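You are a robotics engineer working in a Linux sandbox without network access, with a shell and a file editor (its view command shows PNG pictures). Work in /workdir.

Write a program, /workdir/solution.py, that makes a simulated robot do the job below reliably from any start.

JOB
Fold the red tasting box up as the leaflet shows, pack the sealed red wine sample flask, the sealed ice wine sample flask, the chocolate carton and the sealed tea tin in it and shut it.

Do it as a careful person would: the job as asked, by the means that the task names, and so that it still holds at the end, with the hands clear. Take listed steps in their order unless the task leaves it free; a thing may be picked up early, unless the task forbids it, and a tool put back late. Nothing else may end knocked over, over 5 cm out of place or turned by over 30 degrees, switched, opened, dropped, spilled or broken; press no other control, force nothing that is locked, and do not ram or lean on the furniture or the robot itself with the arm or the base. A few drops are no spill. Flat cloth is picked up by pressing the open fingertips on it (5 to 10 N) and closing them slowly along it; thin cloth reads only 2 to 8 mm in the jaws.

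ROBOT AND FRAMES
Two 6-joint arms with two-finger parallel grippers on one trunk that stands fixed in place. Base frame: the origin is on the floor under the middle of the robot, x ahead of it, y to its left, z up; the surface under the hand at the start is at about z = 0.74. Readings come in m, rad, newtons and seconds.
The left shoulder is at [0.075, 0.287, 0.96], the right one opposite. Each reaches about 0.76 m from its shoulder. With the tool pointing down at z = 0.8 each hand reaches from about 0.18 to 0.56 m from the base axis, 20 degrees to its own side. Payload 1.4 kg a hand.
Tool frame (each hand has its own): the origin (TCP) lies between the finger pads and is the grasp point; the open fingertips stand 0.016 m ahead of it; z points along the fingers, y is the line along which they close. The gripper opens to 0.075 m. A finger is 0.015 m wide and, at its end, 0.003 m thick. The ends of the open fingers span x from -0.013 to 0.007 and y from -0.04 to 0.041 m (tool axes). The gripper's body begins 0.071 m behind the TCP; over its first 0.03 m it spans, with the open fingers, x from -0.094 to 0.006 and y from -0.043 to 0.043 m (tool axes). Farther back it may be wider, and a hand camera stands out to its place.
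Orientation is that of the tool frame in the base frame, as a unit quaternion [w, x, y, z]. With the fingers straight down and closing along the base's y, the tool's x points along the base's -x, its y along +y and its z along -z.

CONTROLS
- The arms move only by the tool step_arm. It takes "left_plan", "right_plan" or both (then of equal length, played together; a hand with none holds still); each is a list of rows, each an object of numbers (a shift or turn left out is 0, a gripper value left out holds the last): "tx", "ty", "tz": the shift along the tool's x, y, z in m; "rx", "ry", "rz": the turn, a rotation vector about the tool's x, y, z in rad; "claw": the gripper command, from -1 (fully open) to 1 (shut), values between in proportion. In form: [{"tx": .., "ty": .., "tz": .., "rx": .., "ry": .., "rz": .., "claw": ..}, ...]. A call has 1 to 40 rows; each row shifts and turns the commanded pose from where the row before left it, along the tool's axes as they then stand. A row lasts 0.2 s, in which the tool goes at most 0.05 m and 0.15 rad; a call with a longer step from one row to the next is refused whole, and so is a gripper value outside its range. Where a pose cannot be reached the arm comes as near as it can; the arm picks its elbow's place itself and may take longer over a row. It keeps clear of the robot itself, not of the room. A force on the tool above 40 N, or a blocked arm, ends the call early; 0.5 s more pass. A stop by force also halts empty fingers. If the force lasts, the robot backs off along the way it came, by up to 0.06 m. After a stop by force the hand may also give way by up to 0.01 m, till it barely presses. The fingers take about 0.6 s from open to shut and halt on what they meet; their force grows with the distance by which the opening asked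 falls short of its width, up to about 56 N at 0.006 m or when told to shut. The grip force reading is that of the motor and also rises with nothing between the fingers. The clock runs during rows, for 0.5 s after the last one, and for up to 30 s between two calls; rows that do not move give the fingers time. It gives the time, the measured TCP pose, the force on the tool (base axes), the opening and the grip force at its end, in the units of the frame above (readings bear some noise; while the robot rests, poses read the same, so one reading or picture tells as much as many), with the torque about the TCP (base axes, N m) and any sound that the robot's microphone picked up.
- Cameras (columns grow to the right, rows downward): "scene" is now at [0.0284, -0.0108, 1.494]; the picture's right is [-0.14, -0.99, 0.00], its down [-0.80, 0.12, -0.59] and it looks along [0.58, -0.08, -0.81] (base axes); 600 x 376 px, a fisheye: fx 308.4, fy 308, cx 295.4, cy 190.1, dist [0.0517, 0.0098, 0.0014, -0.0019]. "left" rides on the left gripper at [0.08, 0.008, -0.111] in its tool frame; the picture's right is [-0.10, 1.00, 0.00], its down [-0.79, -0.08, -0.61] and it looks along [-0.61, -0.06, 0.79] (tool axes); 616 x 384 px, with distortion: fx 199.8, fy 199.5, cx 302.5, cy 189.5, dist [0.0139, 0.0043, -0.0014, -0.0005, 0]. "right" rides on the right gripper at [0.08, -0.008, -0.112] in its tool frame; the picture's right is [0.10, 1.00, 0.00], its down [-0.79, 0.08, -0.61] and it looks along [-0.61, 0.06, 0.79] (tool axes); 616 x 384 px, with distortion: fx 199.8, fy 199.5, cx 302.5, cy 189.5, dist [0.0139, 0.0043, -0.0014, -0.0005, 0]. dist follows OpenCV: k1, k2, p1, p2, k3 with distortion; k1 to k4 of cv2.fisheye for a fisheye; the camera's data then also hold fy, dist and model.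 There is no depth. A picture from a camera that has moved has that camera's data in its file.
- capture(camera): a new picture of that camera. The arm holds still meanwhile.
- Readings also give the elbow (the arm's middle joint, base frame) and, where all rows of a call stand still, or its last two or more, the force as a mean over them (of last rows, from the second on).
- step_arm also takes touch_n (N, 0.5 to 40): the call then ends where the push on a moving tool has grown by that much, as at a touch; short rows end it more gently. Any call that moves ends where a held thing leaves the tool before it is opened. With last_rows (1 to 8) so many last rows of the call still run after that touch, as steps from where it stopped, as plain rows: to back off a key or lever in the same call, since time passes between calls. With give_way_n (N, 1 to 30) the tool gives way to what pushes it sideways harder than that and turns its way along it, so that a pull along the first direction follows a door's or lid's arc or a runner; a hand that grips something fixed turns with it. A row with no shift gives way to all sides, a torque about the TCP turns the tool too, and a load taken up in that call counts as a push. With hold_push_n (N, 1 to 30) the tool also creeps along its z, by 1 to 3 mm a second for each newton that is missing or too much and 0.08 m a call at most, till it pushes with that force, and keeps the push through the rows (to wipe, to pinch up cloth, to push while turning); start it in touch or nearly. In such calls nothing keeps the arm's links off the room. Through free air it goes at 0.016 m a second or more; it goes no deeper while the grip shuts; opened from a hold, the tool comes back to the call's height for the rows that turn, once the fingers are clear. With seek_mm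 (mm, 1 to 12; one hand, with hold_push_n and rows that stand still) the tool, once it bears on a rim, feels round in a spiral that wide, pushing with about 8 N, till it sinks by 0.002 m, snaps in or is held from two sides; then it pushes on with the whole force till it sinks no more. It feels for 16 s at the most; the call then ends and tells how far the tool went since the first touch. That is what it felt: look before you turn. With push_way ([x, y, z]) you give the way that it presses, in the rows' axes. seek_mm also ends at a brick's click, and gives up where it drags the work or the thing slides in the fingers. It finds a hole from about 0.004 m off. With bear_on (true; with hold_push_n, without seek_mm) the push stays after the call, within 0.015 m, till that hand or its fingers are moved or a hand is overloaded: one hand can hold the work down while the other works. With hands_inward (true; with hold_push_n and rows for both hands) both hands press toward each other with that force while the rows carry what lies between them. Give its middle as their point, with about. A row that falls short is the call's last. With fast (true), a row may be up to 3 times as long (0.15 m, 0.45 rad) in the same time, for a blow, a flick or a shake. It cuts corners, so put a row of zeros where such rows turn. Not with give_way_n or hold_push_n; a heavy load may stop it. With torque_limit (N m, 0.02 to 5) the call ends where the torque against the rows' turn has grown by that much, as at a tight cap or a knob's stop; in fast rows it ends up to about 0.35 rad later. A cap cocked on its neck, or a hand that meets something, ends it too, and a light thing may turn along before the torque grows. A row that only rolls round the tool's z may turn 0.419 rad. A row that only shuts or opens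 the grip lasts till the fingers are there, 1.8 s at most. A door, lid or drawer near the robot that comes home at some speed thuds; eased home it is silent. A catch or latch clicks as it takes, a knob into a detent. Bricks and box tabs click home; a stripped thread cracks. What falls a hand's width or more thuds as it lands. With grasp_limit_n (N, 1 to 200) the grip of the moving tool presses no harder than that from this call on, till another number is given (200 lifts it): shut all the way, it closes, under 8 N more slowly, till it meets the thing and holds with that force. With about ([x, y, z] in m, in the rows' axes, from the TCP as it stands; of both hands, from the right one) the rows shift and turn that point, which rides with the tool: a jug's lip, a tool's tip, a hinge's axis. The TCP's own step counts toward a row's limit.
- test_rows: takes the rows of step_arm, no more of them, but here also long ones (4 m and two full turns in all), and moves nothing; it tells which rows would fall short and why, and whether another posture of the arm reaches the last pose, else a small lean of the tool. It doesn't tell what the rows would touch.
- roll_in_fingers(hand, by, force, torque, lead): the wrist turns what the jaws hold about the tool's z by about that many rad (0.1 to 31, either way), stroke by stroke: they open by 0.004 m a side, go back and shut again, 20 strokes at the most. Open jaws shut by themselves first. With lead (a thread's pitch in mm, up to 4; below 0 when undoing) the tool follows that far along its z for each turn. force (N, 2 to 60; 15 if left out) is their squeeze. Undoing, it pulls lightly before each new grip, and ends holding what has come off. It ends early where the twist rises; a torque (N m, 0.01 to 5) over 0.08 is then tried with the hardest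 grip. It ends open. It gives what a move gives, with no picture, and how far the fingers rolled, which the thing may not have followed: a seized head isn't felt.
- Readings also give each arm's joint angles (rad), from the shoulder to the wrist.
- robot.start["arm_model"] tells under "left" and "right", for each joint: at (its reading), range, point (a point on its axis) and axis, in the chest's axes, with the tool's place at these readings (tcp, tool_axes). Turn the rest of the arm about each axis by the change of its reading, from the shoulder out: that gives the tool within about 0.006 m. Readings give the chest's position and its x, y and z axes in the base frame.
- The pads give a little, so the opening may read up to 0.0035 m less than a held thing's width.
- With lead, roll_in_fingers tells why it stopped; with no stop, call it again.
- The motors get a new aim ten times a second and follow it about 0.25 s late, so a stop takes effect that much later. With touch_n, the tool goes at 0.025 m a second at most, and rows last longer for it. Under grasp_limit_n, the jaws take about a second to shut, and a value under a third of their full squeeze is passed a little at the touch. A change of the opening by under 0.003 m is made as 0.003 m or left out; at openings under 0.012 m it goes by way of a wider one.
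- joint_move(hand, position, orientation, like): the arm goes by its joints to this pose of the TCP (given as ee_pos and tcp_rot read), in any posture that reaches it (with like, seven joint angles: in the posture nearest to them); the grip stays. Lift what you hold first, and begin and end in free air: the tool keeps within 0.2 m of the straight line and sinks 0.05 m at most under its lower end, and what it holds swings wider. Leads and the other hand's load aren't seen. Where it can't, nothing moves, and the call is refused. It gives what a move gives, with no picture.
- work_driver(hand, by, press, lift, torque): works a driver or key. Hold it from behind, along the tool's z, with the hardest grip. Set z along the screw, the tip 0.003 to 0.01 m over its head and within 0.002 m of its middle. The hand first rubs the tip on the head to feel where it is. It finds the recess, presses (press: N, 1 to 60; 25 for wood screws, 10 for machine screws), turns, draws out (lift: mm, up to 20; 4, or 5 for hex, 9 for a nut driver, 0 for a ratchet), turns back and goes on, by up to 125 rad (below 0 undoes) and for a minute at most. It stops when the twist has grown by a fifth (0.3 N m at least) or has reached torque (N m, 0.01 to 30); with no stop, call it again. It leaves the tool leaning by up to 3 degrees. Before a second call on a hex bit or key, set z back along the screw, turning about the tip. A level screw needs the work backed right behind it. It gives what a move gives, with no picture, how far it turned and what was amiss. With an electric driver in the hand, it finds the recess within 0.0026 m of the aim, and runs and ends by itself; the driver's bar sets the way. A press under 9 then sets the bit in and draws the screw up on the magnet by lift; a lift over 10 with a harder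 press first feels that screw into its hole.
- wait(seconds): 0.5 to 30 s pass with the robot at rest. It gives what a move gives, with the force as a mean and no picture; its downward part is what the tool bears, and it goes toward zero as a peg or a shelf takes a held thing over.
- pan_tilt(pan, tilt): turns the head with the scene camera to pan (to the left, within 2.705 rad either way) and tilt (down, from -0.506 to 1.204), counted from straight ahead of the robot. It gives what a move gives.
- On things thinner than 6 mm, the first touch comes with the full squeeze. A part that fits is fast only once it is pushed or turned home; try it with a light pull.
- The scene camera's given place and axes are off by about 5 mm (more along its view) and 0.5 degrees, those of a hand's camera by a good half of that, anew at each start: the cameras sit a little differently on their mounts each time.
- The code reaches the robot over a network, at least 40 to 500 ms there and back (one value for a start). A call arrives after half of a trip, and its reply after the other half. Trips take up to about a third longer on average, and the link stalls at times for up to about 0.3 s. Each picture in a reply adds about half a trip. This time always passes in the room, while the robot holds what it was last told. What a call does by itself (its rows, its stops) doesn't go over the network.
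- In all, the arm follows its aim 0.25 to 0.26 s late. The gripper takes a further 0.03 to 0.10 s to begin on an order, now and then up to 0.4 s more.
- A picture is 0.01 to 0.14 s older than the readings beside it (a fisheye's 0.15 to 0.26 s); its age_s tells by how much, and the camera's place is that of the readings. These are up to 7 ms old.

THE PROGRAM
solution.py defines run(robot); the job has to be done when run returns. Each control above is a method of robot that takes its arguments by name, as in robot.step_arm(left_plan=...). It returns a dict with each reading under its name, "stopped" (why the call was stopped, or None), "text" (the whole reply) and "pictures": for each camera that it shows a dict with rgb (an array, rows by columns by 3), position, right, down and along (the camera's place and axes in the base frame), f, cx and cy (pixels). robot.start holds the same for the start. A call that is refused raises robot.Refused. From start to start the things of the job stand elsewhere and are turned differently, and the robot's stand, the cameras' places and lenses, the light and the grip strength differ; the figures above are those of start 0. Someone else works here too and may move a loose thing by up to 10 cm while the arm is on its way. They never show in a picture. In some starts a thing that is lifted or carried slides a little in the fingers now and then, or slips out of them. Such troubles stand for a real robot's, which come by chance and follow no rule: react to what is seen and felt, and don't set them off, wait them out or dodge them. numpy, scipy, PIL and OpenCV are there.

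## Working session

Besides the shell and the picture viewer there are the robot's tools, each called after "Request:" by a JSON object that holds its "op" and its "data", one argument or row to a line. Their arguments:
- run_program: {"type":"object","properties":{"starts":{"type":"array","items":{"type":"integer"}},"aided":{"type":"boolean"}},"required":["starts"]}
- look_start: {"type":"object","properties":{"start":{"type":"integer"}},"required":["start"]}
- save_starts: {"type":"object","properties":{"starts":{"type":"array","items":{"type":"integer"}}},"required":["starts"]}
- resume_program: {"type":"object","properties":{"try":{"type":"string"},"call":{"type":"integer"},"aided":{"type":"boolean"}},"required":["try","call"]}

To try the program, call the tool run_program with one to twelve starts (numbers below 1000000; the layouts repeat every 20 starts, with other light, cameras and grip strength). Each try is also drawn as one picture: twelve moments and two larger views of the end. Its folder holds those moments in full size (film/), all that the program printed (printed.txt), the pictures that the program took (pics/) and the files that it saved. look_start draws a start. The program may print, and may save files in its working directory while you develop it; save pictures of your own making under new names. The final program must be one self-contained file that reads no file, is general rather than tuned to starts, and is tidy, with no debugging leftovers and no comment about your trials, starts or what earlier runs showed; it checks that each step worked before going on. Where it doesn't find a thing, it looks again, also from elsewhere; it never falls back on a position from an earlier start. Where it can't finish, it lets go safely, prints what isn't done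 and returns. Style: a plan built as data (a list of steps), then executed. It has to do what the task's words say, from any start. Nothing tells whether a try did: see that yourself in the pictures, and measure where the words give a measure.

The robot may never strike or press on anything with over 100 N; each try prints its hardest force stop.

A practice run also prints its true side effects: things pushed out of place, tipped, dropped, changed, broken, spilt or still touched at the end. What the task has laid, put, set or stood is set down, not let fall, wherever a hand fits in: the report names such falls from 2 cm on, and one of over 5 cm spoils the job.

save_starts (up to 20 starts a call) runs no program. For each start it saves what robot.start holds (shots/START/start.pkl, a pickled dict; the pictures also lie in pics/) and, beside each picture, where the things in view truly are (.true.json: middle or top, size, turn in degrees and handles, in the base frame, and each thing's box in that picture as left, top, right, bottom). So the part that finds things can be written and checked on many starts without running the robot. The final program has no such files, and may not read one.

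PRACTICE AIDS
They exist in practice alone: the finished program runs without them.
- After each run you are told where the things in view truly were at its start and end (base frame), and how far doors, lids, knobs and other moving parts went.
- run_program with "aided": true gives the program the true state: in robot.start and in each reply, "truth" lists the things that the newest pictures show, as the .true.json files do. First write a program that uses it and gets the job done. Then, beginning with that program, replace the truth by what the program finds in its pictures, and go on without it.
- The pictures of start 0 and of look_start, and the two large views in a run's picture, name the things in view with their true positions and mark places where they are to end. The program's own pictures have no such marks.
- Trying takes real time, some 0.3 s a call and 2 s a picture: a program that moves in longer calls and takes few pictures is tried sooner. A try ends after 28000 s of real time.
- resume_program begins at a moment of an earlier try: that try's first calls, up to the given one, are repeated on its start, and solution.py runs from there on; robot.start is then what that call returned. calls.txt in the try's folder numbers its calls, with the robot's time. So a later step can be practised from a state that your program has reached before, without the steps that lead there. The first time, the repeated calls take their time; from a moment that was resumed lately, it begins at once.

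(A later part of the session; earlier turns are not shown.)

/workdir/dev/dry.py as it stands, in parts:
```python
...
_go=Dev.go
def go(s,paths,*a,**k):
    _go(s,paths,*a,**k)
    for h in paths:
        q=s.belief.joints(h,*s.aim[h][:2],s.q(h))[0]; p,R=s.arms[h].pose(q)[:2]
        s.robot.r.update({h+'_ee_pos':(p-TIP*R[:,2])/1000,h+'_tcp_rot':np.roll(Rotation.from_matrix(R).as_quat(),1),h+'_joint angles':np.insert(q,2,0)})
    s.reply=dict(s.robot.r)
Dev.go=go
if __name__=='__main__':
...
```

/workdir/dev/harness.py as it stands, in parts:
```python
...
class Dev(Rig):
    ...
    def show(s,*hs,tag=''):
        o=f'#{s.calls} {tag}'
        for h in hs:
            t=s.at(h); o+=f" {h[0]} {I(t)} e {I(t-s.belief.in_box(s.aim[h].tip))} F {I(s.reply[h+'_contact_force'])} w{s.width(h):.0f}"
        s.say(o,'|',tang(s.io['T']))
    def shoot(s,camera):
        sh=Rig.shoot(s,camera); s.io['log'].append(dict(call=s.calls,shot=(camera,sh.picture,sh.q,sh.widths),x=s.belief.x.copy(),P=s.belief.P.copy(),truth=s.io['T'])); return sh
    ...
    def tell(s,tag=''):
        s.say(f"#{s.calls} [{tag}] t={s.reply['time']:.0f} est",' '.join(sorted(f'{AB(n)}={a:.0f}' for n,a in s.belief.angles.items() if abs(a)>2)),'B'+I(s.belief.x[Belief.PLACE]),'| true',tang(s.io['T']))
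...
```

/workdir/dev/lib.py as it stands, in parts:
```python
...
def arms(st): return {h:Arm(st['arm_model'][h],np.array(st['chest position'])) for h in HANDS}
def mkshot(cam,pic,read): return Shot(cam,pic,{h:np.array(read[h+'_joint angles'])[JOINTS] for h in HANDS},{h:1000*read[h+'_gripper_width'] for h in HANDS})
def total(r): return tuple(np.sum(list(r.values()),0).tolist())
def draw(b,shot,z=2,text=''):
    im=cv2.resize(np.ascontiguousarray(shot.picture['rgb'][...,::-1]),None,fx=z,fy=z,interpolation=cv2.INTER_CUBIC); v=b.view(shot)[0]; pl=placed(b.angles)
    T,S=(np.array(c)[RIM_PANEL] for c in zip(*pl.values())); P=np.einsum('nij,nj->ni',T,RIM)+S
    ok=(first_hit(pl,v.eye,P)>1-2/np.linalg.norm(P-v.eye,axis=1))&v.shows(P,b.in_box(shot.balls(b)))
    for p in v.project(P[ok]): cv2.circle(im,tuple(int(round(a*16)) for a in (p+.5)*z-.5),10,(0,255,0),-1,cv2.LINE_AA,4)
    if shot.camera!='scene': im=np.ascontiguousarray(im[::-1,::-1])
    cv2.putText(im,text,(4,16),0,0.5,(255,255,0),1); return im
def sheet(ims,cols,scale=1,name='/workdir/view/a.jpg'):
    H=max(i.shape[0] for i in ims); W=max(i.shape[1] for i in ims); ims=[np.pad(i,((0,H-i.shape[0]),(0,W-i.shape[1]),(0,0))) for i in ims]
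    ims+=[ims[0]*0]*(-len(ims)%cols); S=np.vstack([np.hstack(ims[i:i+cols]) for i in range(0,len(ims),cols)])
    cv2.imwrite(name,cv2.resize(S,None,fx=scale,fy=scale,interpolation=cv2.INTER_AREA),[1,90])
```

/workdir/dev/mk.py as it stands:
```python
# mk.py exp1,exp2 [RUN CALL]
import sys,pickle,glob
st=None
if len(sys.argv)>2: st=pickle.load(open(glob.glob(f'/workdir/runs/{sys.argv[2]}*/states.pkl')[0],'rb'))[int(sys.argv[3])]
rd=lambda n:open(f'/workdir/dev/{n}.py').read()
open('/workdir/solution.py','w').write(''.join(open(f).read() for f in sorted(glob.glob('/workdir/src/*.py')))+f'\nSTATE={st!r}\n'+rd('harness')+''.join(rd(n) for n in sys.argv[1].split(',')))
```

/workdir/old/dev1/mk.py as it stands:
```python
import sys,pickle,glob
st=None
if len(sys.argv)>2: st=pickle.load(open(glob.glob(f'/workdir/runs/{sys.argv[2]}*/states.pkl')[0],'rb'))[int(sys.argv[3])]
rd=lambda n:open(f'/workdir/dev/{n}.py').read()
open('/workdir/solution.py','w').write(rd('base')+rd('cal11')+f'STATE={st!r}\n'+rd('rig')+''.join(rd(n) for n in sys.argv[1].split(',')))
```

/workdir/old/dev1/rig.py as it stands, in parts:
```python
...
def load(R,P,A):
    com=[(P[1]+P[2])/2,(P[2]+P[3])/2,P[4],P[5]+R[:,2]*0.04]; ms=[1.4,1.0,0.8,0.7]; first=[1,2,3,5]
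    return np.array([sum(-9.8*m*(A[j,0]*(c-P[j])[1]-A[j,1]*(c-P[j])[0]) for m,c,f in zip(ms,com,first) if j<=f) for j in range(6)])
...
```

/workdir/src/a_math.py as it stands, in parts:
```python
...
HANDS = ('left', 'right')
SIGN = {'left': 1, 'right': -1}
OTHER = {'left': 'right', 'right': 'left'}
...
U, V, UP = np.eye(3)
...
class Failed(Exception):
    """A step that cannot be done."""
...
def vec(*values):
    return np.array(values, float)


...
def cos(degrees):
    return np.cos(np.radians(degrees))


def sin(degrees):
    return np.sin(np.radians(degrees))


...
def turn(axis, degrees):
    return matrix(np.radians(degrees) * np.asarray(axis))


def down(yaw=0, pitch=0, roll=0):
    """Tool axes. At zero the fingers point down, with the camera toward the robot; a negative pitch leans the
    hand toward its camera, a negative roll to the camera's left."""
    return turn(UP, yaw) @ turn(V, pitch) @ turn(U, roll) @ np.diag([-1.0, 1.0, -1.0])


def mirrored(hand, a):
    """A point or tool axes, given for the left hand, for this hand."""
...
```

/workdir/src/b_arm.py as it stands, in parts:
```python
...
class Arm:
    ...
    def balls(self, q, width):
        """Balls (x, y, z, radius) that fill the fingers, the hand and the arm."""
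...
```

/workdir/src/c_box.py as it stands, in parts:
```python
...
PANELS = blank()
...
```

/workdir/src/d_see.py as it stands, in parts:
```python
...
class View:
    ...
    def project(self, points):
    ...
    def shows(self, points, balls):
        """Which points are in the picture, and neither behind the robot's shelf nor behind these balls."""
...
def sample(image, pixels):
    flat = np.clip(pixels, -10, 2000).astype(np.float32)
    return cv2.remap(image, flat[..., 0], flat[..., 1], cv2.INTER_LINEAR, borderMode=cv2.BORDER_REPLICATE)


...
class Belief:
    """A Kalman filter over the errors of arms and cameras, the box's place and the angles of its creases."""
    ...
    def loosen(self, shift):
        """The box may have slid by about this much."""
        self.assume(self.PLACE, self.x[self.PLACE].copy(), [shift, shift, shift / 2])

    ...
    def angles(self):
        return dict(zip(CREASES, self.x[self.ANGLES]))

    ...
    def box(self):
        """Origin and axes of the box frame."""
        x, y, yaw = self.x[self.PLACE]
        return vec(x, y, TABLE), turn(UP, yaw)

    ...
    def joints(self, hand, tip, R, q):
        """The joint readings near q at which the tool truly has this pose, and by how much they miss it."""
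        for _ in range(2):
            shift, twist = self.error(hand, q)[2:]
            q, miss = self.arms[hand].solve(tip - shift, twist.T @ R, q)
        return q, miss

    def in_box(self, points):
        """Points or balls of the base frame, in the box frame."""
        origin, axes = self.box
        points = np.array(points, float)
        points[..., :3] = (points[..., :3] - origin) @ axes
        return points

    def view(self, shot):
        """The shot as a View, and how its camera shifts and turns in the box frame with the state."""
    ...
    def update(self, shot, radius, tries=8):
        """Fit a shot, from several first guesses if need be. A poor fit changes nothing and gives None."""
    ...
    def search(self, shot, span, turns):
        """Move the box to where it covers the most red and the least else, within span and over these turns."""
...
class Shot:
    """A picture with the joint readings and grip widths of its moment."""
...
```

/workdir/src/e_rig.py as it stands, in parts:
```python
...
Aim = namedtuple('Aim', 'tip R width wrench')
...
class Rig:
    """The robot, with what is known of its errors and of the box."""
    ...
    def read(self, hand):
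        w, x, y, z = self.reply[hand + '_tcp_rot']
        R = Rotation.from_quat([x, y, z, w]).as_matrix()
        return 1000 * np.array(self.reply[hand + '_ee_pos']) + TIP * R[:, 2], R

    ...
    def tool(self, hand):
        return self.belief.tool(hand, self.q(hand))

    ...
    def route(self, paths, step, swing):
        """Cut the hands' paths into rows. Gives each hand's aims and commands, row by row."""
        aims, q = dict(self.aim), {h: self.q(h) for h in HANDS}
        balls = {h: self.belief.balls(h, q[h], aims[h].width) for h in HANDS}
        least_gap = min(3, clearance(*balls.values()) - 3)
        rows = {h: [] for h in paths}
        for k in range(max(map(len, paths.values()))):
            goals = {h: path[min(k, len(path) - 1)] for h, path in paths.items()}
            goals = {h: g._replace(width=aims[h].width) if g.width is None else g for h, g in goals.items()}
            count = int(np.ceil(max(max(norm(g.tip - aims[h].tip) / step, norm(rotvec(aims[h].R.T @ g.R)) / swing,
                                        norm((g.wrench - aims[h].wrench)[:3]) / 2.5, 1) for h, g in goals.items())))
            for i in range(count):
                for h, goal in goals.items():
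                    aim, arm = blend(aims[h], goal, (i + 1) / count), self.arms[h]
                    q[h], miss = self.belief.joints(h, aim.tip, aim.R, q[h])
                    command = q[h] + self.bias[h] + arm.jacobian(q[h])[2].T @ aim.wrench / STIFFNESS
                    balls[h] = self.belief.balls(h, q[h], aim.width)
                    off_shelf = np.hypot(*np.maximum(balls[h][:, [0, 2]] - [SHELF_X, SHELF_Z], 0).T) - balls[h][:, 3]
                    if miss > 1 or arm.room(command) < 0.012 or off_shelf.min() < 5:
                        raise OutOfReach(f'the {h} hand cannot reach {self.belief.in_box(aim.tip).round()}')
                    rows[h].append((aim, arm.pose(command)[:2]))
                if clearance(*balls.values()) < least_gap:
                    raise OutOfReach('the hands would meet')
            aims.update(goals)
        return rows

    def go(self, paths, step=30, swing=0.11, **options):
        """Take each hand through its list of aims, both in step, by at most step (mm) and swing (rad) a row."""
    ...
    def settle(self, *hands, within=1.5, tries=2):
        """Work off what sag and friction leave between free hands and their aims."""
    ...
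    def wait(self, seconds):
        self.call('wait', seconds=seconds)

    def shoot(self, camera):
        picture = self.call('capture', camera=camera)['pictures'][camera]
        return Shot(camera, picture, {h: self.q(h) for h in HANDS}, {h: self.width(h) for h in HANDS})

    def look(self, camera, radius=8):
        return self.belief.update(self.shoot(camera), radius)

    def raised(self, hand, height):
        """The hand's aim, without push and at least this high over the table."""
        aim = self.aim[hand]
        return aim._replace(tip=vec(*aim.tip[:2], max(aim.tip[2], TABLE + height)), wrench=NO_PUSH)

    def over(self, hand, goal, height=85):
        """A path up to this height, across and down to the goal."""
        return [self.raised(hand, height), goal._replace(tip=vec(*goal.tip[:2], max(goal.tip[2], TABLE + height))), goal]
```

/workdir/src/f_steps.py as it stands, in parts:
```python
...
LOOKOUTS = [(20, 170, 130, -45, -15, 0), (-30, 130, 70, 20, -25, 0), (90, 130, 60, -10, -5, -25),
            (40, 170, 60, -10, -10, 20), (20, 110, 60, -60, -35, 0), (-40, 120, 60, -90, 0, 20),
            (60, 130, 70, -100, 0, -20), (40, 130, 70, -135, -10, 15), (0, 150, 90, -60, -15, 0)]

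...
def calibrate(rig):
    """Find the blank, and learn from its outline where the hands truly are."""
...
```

```bash
cd /workdir
python3 - <<'EOF'
s=open('src/e_rig.py').read()
s=s.replace("""        aims, q = dict(self.aim), {h: self.q(h) for h in HANDS}
""","""        aims, q = dict(self.aim), {h: self.q(h) for h in HANDS}
""")
s=s.replace("""    def look(self, camera, radius=8):
        return self.belief.update(self.shoot(camera), radius)
""","""    def learn(self, shot, radius=8):
        \"\"\"Update the belief by a shot; the aims follow, so that the hands stay where they are.\"\"\"
        q = {h: self.belief.joints(h, aim.tip, aim.R, self.q(h))[0] for h, aim in self.aim.items()}
        counts = self.belief.update(shot, radius)
        self.aim = {h: Aim(*self.belief.tool(h, q[h]), aim.width, aim.wrench) for h, aim in self.aim.items()}
        return counts

    def look(self, camera, radius=8):
        return self.learn(self.shoot(camera), radius)
""")
open('src/e_rig.py','w').write(s)
s=open('dev/harness.py').read()
s=s.replace("""    def shoot(s,camera):""","""    def go(s,paths,*a,**k):
        import sys
        try: Rig.go(s,paths,*a,**k)
        finally:
            f=sys._getframe(1)
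            if f.f_code.co_name not in ('settle','calibrate','park'): s.show(*paths,tag=f.f_code.co_name)
    def shoot(s,camera):""")
open('dev/harness.py','w').write(s)
EOF
cat > src/g_fold.py <<'EOF'
# ---------------------------------------------------------------- folding

class Hold:
    """A fingertip that keeps the box down."""

    def __init__(self, rig, hand, place, R):
        self.rig, self.hand, self.place, self.R = rig, hand, vec(*place[:2], 2), R
        self.spot = rig.pose(self.place, R, 0)

    def approach(self):
        return self.rig.over(self.hand, self.rig.pose(self.place + 8 * UP, self.R, 0))

    def press(self, force, against=(0, 0, 0)):
        return self.spot._replace(wrench=np.r_[self.rig.belief.box[1] @ against - force * UP, 0, 0, 0])


class Flap:
    """A flap that lies on the table, as worked on with the flat back of one hand's shut fingers."""

    def __init__(self, rig, hand, creases, hinge, length, R):
        self.rig, self.hand, self.creases, self.hinge, self.length, self.R = rig, hand, creases, vec(*hinge, 0), length, R
        self.out = PANELS[creases[0]].out
        self.touch = -2 * np.sign(R[:, 1] @ self.out) * V + 6 * np.clip(-10 * R[2, 0], -1, 1) * U

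    @property
    def angle(self):
        return sum(self.rig.belief.angles[crease] for crease in self.creases)

    def expect(self, angle, spread):
        for crease in self.creases:
            self.rig.belief.expect(crease, angle / len(self.creases), spread / len(self.creases))

    def ray(self, angle):
        return self.out * cos(angle) + UP * sin(angle)

    def pose(self, place, lean, force=(0, 0, 0), width=0):
        """The fingertip at a place given from the crease, with the hand leaning over the flap (or away, below 0)."""
        touch = self.touch + np.sign(self.touch[1]) * width / 2 * V
        return self.rig.pose(self.hinge + place, turn(np.cross(self.out, UP), lean) @ self.R, width, touch, force)


def take_position(rig, flap, hold):
    """Hold the box down with one hand, bring the other beside the flap's edge and look."""
    beside = flap.pose(flap.out * (flap.length + 10) + 10 * UP, 15)
    rig.go({flap.hand: rig.over(flap.hand, beside), hold.hand: hold.approach()})
    rig.settle(*HANDS, within=2.5, tries=1)
    rig.go({hold.hand: [hold.press(0), hold.press(12)]}, step=8)
    rig.belief.loosen(2)
    rig.look(flap.hand)


def prise(rig, flap, hold, push=12):
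    """Get a flap's edge off the table: press on it toward the crease and take it up by friction."""
    out, length = flap.out, flap.length
    for _ in range(5):
        if flap.angle > 9:
            return
        rig.go({flap.hand: [flap.pose(out * (length + 7) + 3 * UP, 15), flap.pose(out * (length + 5), 15, -2 * UP),
                            flap.pose(out * length, 15, -3 * out - 2 * UP), flap.pose(out * length, 15, -push * out - 2 * UP)],
                hold.hand: [hold.press(14)] * 3 + [hold.press(14, 0.7 * push * out)]}, step=5)
        arc = [(0, 1), (3, 1), (7, 1), (12, 1), (19, 1), (28, 0.95), (38, 0.9), (48, 0.8), (58, 0.6)]
        rig.go({flap.hand: [flap.pose(length * flap.ray(a), 15 + 0.15 * a,
                                      min(2.5, 1 + 0.3 * a) * flap.ray(a + 90) - push * part * flap.ray(a)) for a, part in arc],
                hold.hand: [hold.press(14, 0.7 * push * part * cos(a) * out) for a, part in arc]}, step=20)
        rig.go({flap.hand: [flap.pose((length + 9) * flap.ray(42), 15), flap.pose(out * (length + 10) + 14 * UP, 15)],
                hold.hand: [hold.press(10)]})
        flap.expect(16, 12)
        rig.belief.loosen(2)
        rig.look(flap.hand, 12)
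        rig.tell('prise')
    raise Failed(f'the {flap.creases[-1]} does not come off the table')


def overfold(rig, flap, hold, to, seconds):
    """Go under a raised flap, bend it this far over and keep it there while the crease sets."""
    length, start = flap.length, flap.angle

    def under(angle, push):
        lean = np.interp(angle, [10, 50], [-10, -30])
        place = length * flap.ray(angle) - 13 * flap.ray(max(angle, 85 + lean))
        return flap.pose(vec(*place[:2], max(place[2], 0) + 1), lean, push * flap.ray(min(angle + 90, max(angle + 90, 150))))

    first = under(start, 0)
    path = [first._replace(tip=first.tip + rig.belief.box[1] @ flap.out * 9)]
    path += [under(a, np.interp(a, [start, start + 25], [1, 2.5])) for a in np.linspace(start, to, 10)]
    rig.go({flap.hand: path + [under(to, 4)], hold.hand: [hold.press(10)]}, step=13)
    rig.wait(seconds)
    rig.go({flap.hand: [flap.pose((length - 10) * flap.ray(a), -30) for a in (to - 25, 100, 60)]}, step=20)
    flap.expect(0.6 * to, 8)


def raise_side(rig, hand):
    s = SIGN[hand]
    flap = Flap(rig, hand, [hand + ' side'], (0, 106 * s), 51, down())
    hold = Hold(rig, OTHER[hand], (10, -38 * s), mirrored(hand, down(52, -35)))
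    take_position(rig, flap, hold)
    prise(rig, flap, hold)
    overfold(rig, flap, hold, 143, 6)
    rig.look(hand)
    rig.tell('side')


def fold_ear(rig, hand, end):
    """Push an ear in low down, so that its side stays upright; then take it round with one finger while the
    other backs the side from outside."""
    s, e, ear = SIGN[hand], {'front': -1, 'back': 1}[end], f'{hand} {end} ear'

    def pose(along, inner, height, lean, outer=None):
        width = outer - inner if outer else 0
        return rig.pose((e * (62.5 + along), s * inner, height), mirrored(hand, down(0, -20, -lean)), width, -s * width / 2 * V)

    rig.go({hand: [rig.raised(hand, 0), pose(48, 132, 25, 30), pose(48, 118, 11, 30)]})
    rig.go({hand: [pose(48, 106, 11, 30), pose(47, 90, 11, 30), pose(45, 76, 14, 25), pose(38, 68, 20, 12)]}, step=10)
    rig.go({hand: [pose(30, 66, 27, 0, 114), pose(30, 66, 27, 0, 114), pose(10, 64, 30, 0, 114), pose(-8, 68, 30, 0, 112),
                   pose(-24, 78, 30, 0, 111), pose(-34, 90, 30, 0, 110), pose(-36, 96, 30, 0, 110)]}, step=10)
    rig.wait(3)
    rig.shoot(hand)
    rig.go({hand: [pose(-22, 72, 32, 0, 114), pose(22, 66, 32, 0, 116), pose(22, 66, 75, 0, 116)]}, step=18)
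    rig.belief.expect(ear, 85, 10)
    rig.look(hand, 12)
    rig.tell(ear)
    rig.go({hand: [pose(22, 140, 70, 20)]})


EOF
cat > dev/e5.py <<'EOF'
def main(g):
    calibrate(g); g.tell('cal')
    for h in HANDS:
        raise_side(g,h); fold_ear(g,h,'front'); fold_ear(g,h,'back')
    g.look('scene')
EOF
cat > dev/pics.py <<'EOF'
# pics.py RUN cols scale sel  (sel: python slice or list of call numbers)
exec(open('/workdir/dev/lib.py').read())
d=sorted(glob.glob(f'/workdir/runs/{sys.argv[1]}*/'))[-1]; L=pickle.load(open(d+'log.pkl','rb')); sel=sys.argv[4]
L=eval(f'L[{sel}]') if ':' in sel else [l for l in L if l['call'] in eval(f'[{sel}]')]
b=Belief(arms(start(11))); ims=[]
for l in L:
    b.x=l.get('x1',l['x']); sh=Shot(*l['shot']); t=f"#{l['call']} {sh.camera} {total(l['counts']) if l.get('counts') else ''}"
    if len(sys.argv)>5: b.x=b.x.copy(); b.x[61]+=5000
    ims.append(draw(b,sh,float(sys.argv[3]),t))
sheet(ims,int(sys.argv[2]))
EOF
python3 dev/mk.py e5; python3 dev/dry.py 11
```

```text
11 the hands would meet
the right hand cannot reach [  52. -127.   69.]
#36 File "solution.py", line 899, in run / File "solution.py", line 905, in main / File "solution.py", line 835, in fold_ear / File "/workdir/dev/dry.py", line 24, in go / File "solution.py", line 879, in go / File "solution.py", line 628, in go / File "solution.py", line 619, in route OutOfReach: the left hand cannot reach [-110.  132.   25.]
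 sim s 48
```

```bash
cd /workdir; cat > dev/t.py <<'EOF'
exec(open('/workdir/dev/lib.py').read())
ims=[]
for n in (17,0,6,16,9,15,13,5):
    st=start(n); b=Belief(arms(st)); b.x[b.PLACE]=[380,0,0]; S={c:mkshot(c,st['pictures'][c],st) for c in ('scene','left','right')}
    b.search(S['scene'],240,range(-180,180,3)); b.update(S['scene'],8); b.update(S['left'],28); b.update(S['right'],28)
    X,Y=np.mgrid[900:50:-2.5,450:-450:-2.9]; G=b.in_box(np.stack([X,Y,0*X+740],-1)); im=np.zeros(G.shape,np.float32)
    for c in ('left','right','scene'):
        v=b.view(S[c])[0]; ok=v.shows(G,b.in_box(S[c].balls(b))); im[ok]=sample(S[c].rgb,v.project(G))[ok]
    im=np.ascontiguousarray(im[...,::-1].astype(np.uint8))
    for x in (200,600,700,800): r=int((900-x)/2.5); im[r,::3]=(255,0,0); cv2.putText(im,str(x),(0,r),0,.35,(255,255,0))
    cv2.putText(im,str(n),(280,14),0,.5,(255,255,0)); ims.append(im)
sheet(ims,4)
EOF
python3 dev/t.py
```

```text
(no output)
```

View /workdir/view/a.jpg

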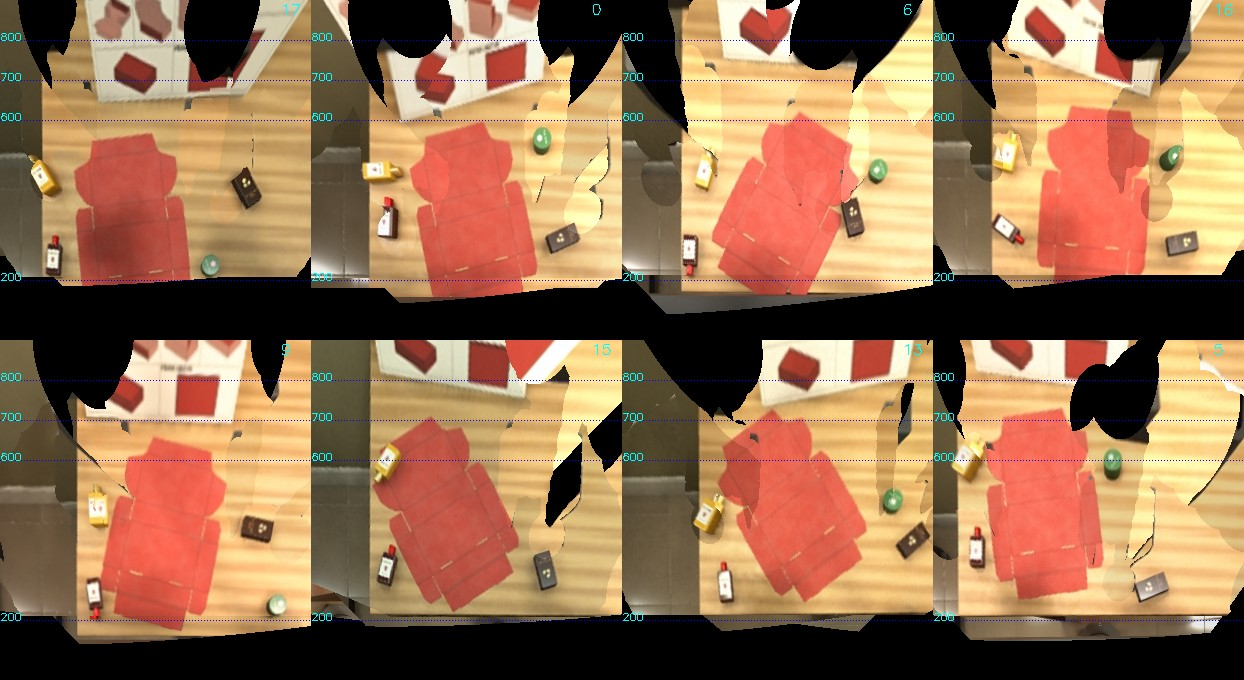

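```bash
cd /workdir
python3 - <<'EOF'
s=open('src/g_fold.py').read()
s=s[:s.index("    def pose(along, inner")]+'''    def pose(along, inner, height, lean=0, outer=None):
        width = outer - inner if outer else 0
        R = turn(U, -lean) @ (down(1.8 * lean, np.interp(along, [-20, 20], [-20, 0])) if end == 'front' else down())
        return rig.pose((e * (62.5 + along), s * inner, height), mirrored(hand, R), width, -s * width / 2 * V)

    rig.go({hand: [pose(48, 140, 45, 22), pose(48, 120, 11, 22)]})
    rig.go({hand: [pose(48, 108, 11, 22), pose(47, 92, 11, 22), pose(46, 78, 14, 20), pose(42, 70, 22, 10)]}, step=10)
    rig.go({hand: [pose(36, 68, 32, 0, 114), pose(30, 66, 34, 0, 114), pose(10, 64, 34, 0, 114), pose(-8, 68, 32, 0, 112),
                   pose(-24, 78, 30, 0, 111), pose(-34, 90, 30, 0, 110), pose(-36, 94, 30, 0, 110)]}, step=10)
    rig.wait(3)
    rig.shoot(hand)
    rig.go({hand: [pose(-22, 72, 32, 0, 114), pose(30, 66, 34, 0, 116), pose(30, 66, 75, 0, 116)]}, step=18)
    rig.belief.expect(ear, 85, 10)
    rig.look(hand, 12)
    rig.tell(ear)
    rig.go({hand: [pose(22, 140, 70, 10)]})


'''
open('src/g_fold.py','w').write(s)
s=open('src/f_steps.py').read()
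s=s.replace("(40, 170, 60, -10, -10, 20), (20, 110, 60, -60, -35, 0), (-40, 120, 60, -90, 0, 20),","(30, 170, 60, -10, -15, 15), (20, 110, 60, -60, -35, 0), (-40, 140, 60, -90, -5, 20),").replace("(60, 130, 70, -100, 0, -20), (40, 130, 70, -135, -10, 15)","(20, 140, 60, -100, -10, -12), (40, 140, 70, -135, -10, 15)")
open('src/f_steps.py','w').write(s)
EOF
python3 dev/mk.py e5; python3 dev/dry.py 11 8
```

```text
11 the left hand cannot reach [ 35. 140.  70.]
#75 File "solution.py", line 900, in run / File "solution.py", line 906, in main / File "solution.py", line 837, in fold_ear / File "/workdir/dev/dry.py", line 24, in go / File "solution.py", line 880, in go / File "solution.py", line 628, in go / File "solution.py", line 619, in route OutOfReach: the right hand cannot reach [104. -70.  22.]
 sim s 122
8 #55 File "solution.py", line 900, in run / File "solution.py", line 906, in main / File "solution.py", line 842, in fold_ear / File "/workdir/dev/dry.py", line 24, in go / File "solution.py", line 880, in go / File "solution.py", line 628, in go / File "solution.py", line 619, in route OutOfReach: the left hand cannot reach [92. 91. 75.]
 sim s 79
```

```bash
cd /workdir; sed -i "s/if end == 'front' else down())/if end == 'front' else down(0, -15))/" src/g_fold.py; python3 dev/mk.py e5; python3 dev/dry.py 11 8
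```

```text
11 the left hand cannot reach [ 35. 140.  70.]
 sim s 134
8  sim s 137
```

Request:
{"op": "run_program", "data": {
  "starts": [8],
  "aided": true
}}

```text
start 8: the program ran to its end; ended at 149 s after 88 calls; force stops 0; side effects: tasting box is still touched; picture: runs/014_start8/film.png
truly, at the start (base frame, m): red tasting box middle [0.406, 0.012, 0.741], turned -95.0 degrees; sealed red wine sample flask middle [0.348, 0.291, 0.75], turned -89.0 degrees; red tasting box inside top [0.408, 0.012, 0.742], turned -95.0 degrees; sealed ice wine sample flask middle [0.5, 0.269, 0.75], turned -99.0 degrees; chocolate carton middle [0.305, -0.2, 0.75], turned 175.0 degrees; sealed tea tin middle [0.508, -0.208, 0.751], turned 47.0 degrees; red tasting box left front ear middle [0.327, 0.152, 0.741], turned to -0.0 degrees (shut 90.0, open 0.0); red tasting box right front ear middle [0.303, -0.11, 0.741], turned to -0.0 degrees (shut 90.0, open 0.0); red tasting box wall top middle [0.288, 0.023, 0.741], turned to -0.0 degrees (shut 90.0, open 0.0); red tasting box front wall middle [0.316, 0.021, 0.741], turned to -0.0 degrees (shut 90.0, open 0.0); red tasting box left side middle [0.419, 0.144, 0.741], turned to 0.0 degrees (shut 90.0, open 0.0); red tasting box inner wall middle [0.26, 0.026, 0.741], turned to -0.0 degrees (shut 90.0, open 0.0); red tasting box right side middle [0.394, -0.119, 0.741], turned to 0.0 degrees (shut 90.0, open 0.0); red tasting box left back ear middle [0.508, 0.135, 0.741], turned to 0.0 degrees (shut 90.0, open 0.0); red tasting box back wall middle [0.497, 0.004, 0.741], turned to -0.0 degrees (shut 90.0, open 0.0); red tasting box right back ear middle [0.484, -0.127, 0.741], turned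 to 0.0 degrees (shut 90.0, open 0.0)
truly, at the end (base frame, m): red tasting box middle [0.424, -0.003, 0.741], turned -105.0 degrees; sealed red wine sample flask middle [0.348, 0.291, 0.75], turned -89.0 degrees; red tasting box inside top [0.425, -0.003, 0.742], turned -105.0 degrees; sealed ice wine sample flask middle [0.5, 0.269, 0.75], turned -99.0 degrees; chocolate carton middle [0.305, -0.2, 0.75], turned 175.0 degrees; sealed tea tin middle [0.508, -0.208, 0.751], turned 47.0 degrees; red tasting box left side middle [0.451, 0.104, 0.767], turned to 81.7 degrees (shut 90.0, open 0.0); red tasting box right back ear middle [0.478, -0.153, 0.742], turned to 1.1 degrees (shut 90.0, open 0.0); red tasting box left front ear middle [0.362, 0.123, 0.767], turned to 8.1 degrees (shut 90.0, open 0.0); red tasting box front wall middle [0.336, 0.02, 0.741], turned to -0.0 degrees (shut 90.0, open 0.0); red tasting box wall top middle [0.308, 0.027, 0.741], turned to 0.3 degrees (shut 90.0, open 0.0); red tasting box right side middle [0.391, -0.13, 0.741], turned to 0.0 degrees (shut 90.0, open 0.0); red tasting box left back ear middle [0.538, 0.081, 0.766], turned to 0.3 degrees (shut 90.0, open 0.0); red tasting box back wall middle [0.512, -0.025, 0.741], turned to 0.0 degrees (shut 90.0, open 0.0); red tasting box right lid wing middle [0.568, -0.166, 0.741], turned to 0.1 degrees (shut 90.0, open 0.0); red tasting box inner wall middle [0.281, 0.034, 0.742], turned to 0.8 degrees (shut 90.0, open 0.0)
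truly, parts that move: red tasting box left front ear turns from 90 (shut) to 0 (open) degrees: -0 at the start, -4.3 to 27.6 on the way, 8.1 at the end; red tasting box right front ear turns from 90 (shut) to 0 (open) degrees: -0 at the start, -0 to -0 on the way, 0 at the end; red tasting box wall top turns from 90 (shut) to 0 (open) degrees: -0 at the start, -0 to 1.3 on the way, 0.3 at the end; red tasting box front wall turns from 90 (shut) to 0 (open) degrees: -0 at the start, -0.2 to 0.1 on the way, -0 at the end; red tasting box left side turns from 90 (shut) to 0 (open) degrees: 0 at the start, 0 to 139.7 on the way, 81.7 at the end; red tasting box inner wall turns from 90 (shut) to 0 (open) degrees: -0 at the start, -0 to 0.8 on the way, 0.8 at the end; red tasting box right side turns from 90 (shut) to 0 (open) degrees: 0 at the start, 0 to 0 on the way, 0 at the end; red tasting box left back ear turns from 90 (shut) to 0 (open) degrees: 0 at the start, -4.3 to 5.1 on the way, 0.3 at the end
```

```bash
cd /workdir; d=$(ls -d runs/*/ | tail -1); echo $d; cut -c1-200 $d/out.txt
```

```text
runs/014_start8/
#31 [cal] t=31 est  B404,12,-5 | true  B406,12,741,-5,0
#32 take_position l 0,167,13 e 0,-2,2 F 0,0,1 w0 r 10,-38,13 e 0,0,3 F 0,0,1 w0 |  B406,12,741,-5,0
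#34 take_position r 8,-39,3 e -2,-1,1 F -2,-1,17 w0 |  B407,13,741,-5,0
#36 prise l 0,152,2 e 0,-7,1 F -1,13,2 w0 r 7,-37,4 e -3,1,2 F -4,-10,18 w0 |  B407,13,741,-5,0
#37 prise l 1,136,39 e 1,2,-5 F -1,6,3 w0 r 8,-39,3 e -2,-1,1 F -2,-4,21 w0 | LS=46 B407,13,741,-5,0
#38 prise l 2,170,17 e 2,1,2 F 0,1,0 w0 r 9,-40,3 e -2,-1,1 F -3,-3,15 w0 | LS=19 B407,13,741,-5,0
#39 [prise] t=45 est LS=15 B404,13,-5 | true LS=19 B407,13,741,-5,0
#40 overfold l -1,80,23 e -1,2,0 F 0,3,4 w0 r 9,-39,3 e -2,-1,1 F -4,-2,16 w0 | LBE=-3 LFE=-3 LS=139 B407,13,741,-5,0
#42 overfold l 0,130,31 e 0,1,-4 F 0,-1,0 w0 | LS=82 B407,13,741,-5,0
#43 [side] t=58 est LS=83 B404,12,-5 | true LS=82 B407,13,741,-5,0
#44 fold_ear l -109,120,12 e 2,0,1 F 0,1,1 w0 | LS=82 B407,13,741,-5,0
#45 fold_ear l -114,88,17 e -10,18,-5 F 1,3,0 w0 | LFE=28 LS=93 B407,13,741,-5,0
#46 fold_ear l -60,118,23 e -33,16,-7 F -4,2,2 w16 | LFE=24 LS=94 B428,7,741,-13,0
#49 fold_ear l -91,95,71 e 1,4,-4 F -1,-1,0 w50 | LFE=10 LS=82 B425,6,741,-12,0
#50 look left FAILED
#50 [left front ear] t=73 est LFE=85 LS=83 B404,12,-5 | true LFE=10 LS=82 B425,6,741,-12,0
#51 fold_ear l -83,142,68 e 1,2,-2 F 3,-2,0 w0 | LFE=10 LS=82 B425,6,741,-12,0
#52 fold_ear l 112,122,12 e 1,2,1 F -3,1,2 w0 | LS=82 B425,6,741,-12,0
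#53 fold_ear l 108,86,16 e 3,16,-6 F -1,3,-1 w0 | LBE=5 LS=100 B425,6,741,-12,0
#54 fold_ear l 33,109,26 e 6,7,-4 F 1,-1,0 w16 | LFE=9 LS=99 B425,6,741,-12,0
#57 fold_ear l 91,100,63 e -2,9,-12 F 4,-1,-1 w50 | LFE=8 LS=84 B428,5,741,-14,0
#58 look left FAILED
#58 [left back ear] t=88 est LBE=85 LFE=85 LS=83 B404,12,-5 | true LFE=8 LS=83 B428,5,741,-14,0
#59 fold_ear l 85,141,64 e 1,1,-6 F 2,-1,0 w0 | LFE=8 LS=82 B428,6,741,-14,0
#60 take_position r -1,-168,11 e -1,1,0 F 1,1,0 w0 l 10,40,11 e 0,2,1 F 0,1,0 w0 | LFE=8 LS=82 B422,4,741,-14,0
#62 take_position l 10,42,5 e 0,4,3 F -2,3,21 w0 | LFE=8 LS=82 B423,3,741,-14,0
#63 look right FAILED
#64 prise r 3,-108,3 e 3,51,2 F -2,-4,3 w0 l 8,34,6 e -2,-4,4 F -1,10,18 w0 | LFE=8 LS=82 B423,0,741,-14,0
#65 prise r 5,-97,27 e 5,38,-17 F -1,-1,0 w0 l 9,34,5 e -1,-4,3 F -2,4,20 w0 | LFE=8 LS=82 B423,-2,741,-14,0
#66 prise r -1,-168,13 e -1,1,-1 F 0,-1,0 w0 l 10,35,5 e 0,-3,3 F -3,2,17 w0 | LFE=8 LS=82 B423,-2,741,-14,0
#67 look right FAILED
#67 [prise] t=104 est LBE=85 LFE=85 LS=83 RS=16 B404,12,-5 | true LFE=8 LS=82 B423,-2,741,-14,0
#68 overfold r -3,-75,17 e -3,2,-5 F -1,0,0 w0 l 10,35,5 e 0,-3,3 F -2,1,14 w0 | LFE=8 LS=82 B423,-2,741,-14,0
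#70 overfold r 0,-128,29 e 0,1,-5 F 1,0,0 w0 | LFE=8 LS=82 B423,-2,741,-14,0
#71 look right FAILED
#71 [side] t=117 est LBE=85 LFE=85 LS=83 RS=86 B404,12,-5 | true LFE=8 LS=82 B423,-2,741,-14,0
#72 fold_ear r -111,-120,11 e -1,0,0 F -2,-1,2 w0 | LFE=8 LS=82 B424,-2,741,-14,0
#73 fold_ear r -104,-70,23 e 0,0,1 F -1,-1,1 w0 | LFE=8 LS=82 B424,-2,741,-15,0
#74 fold_ear r -29,-102,28 e -2,0,-2 F 0,0,0 w16 | LFE=8 LS=82 B424,-2,741,-15,0
#77 fold_ear r -94,-92,72 e -2,-1,-3 F 0,0,-2 w51 | LFE=8 LS=82 B424,-2,741,-15,0
#78 look right FAILED
#78 [right front ear] t=132 est LBE=85 LFE=85 LS=83 RFE=85 RS=86 B404,12,-5 | true LFE=8 LS=82 B424,-2,741,-15,0
#79 fold_ear r -85,-140,69 e 0,0,-1 F 1,1,0 w0 | LFE=8 LS=82 B424,-2,741,-15,0
#80 fold_ear r 108,-121,9 e -2,-1,-2 F -1,-1,0 w0 | LFE=8 LS=82 B424,-2,741,-15,0
#81 fold_ear r 105,-69,22 e 0,1,0 F 2,0,-1 w0 | LFE=8 LS=82 B424,-2,741,-15,0
#82 fold_ear r 26,-102,26 e -1,0,-4 F 1,0,1 w16 | LFE=8 LS=82 B424,-2,741,-15,0
#85 fold_ear r 91,-91,67 e -2,0,-8 F 0,-1,0 w50 | LFE=8 LS=82 B424,-3,741,-15,0
#86 look right FAILED
#86 [right back ear] t=147 est LBE=85 LFE=85 LS=83 RBE=85 RFE=85 RS=86 B404,12,-5 | true LFE=8 LS=82 B424,-3,741,-15,0
#87 fold_ear r 83,-140,67 e -1,0,-3 F 3,1,1 w0 | LFE=8 LS=82 B424,-3,741,-15,0
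#88 look scene FAILED
```

```bash
cd /workdir; python3 dev/pics.py 014 2 1 39,43,48,56 raw
```

```text
(no output)
```

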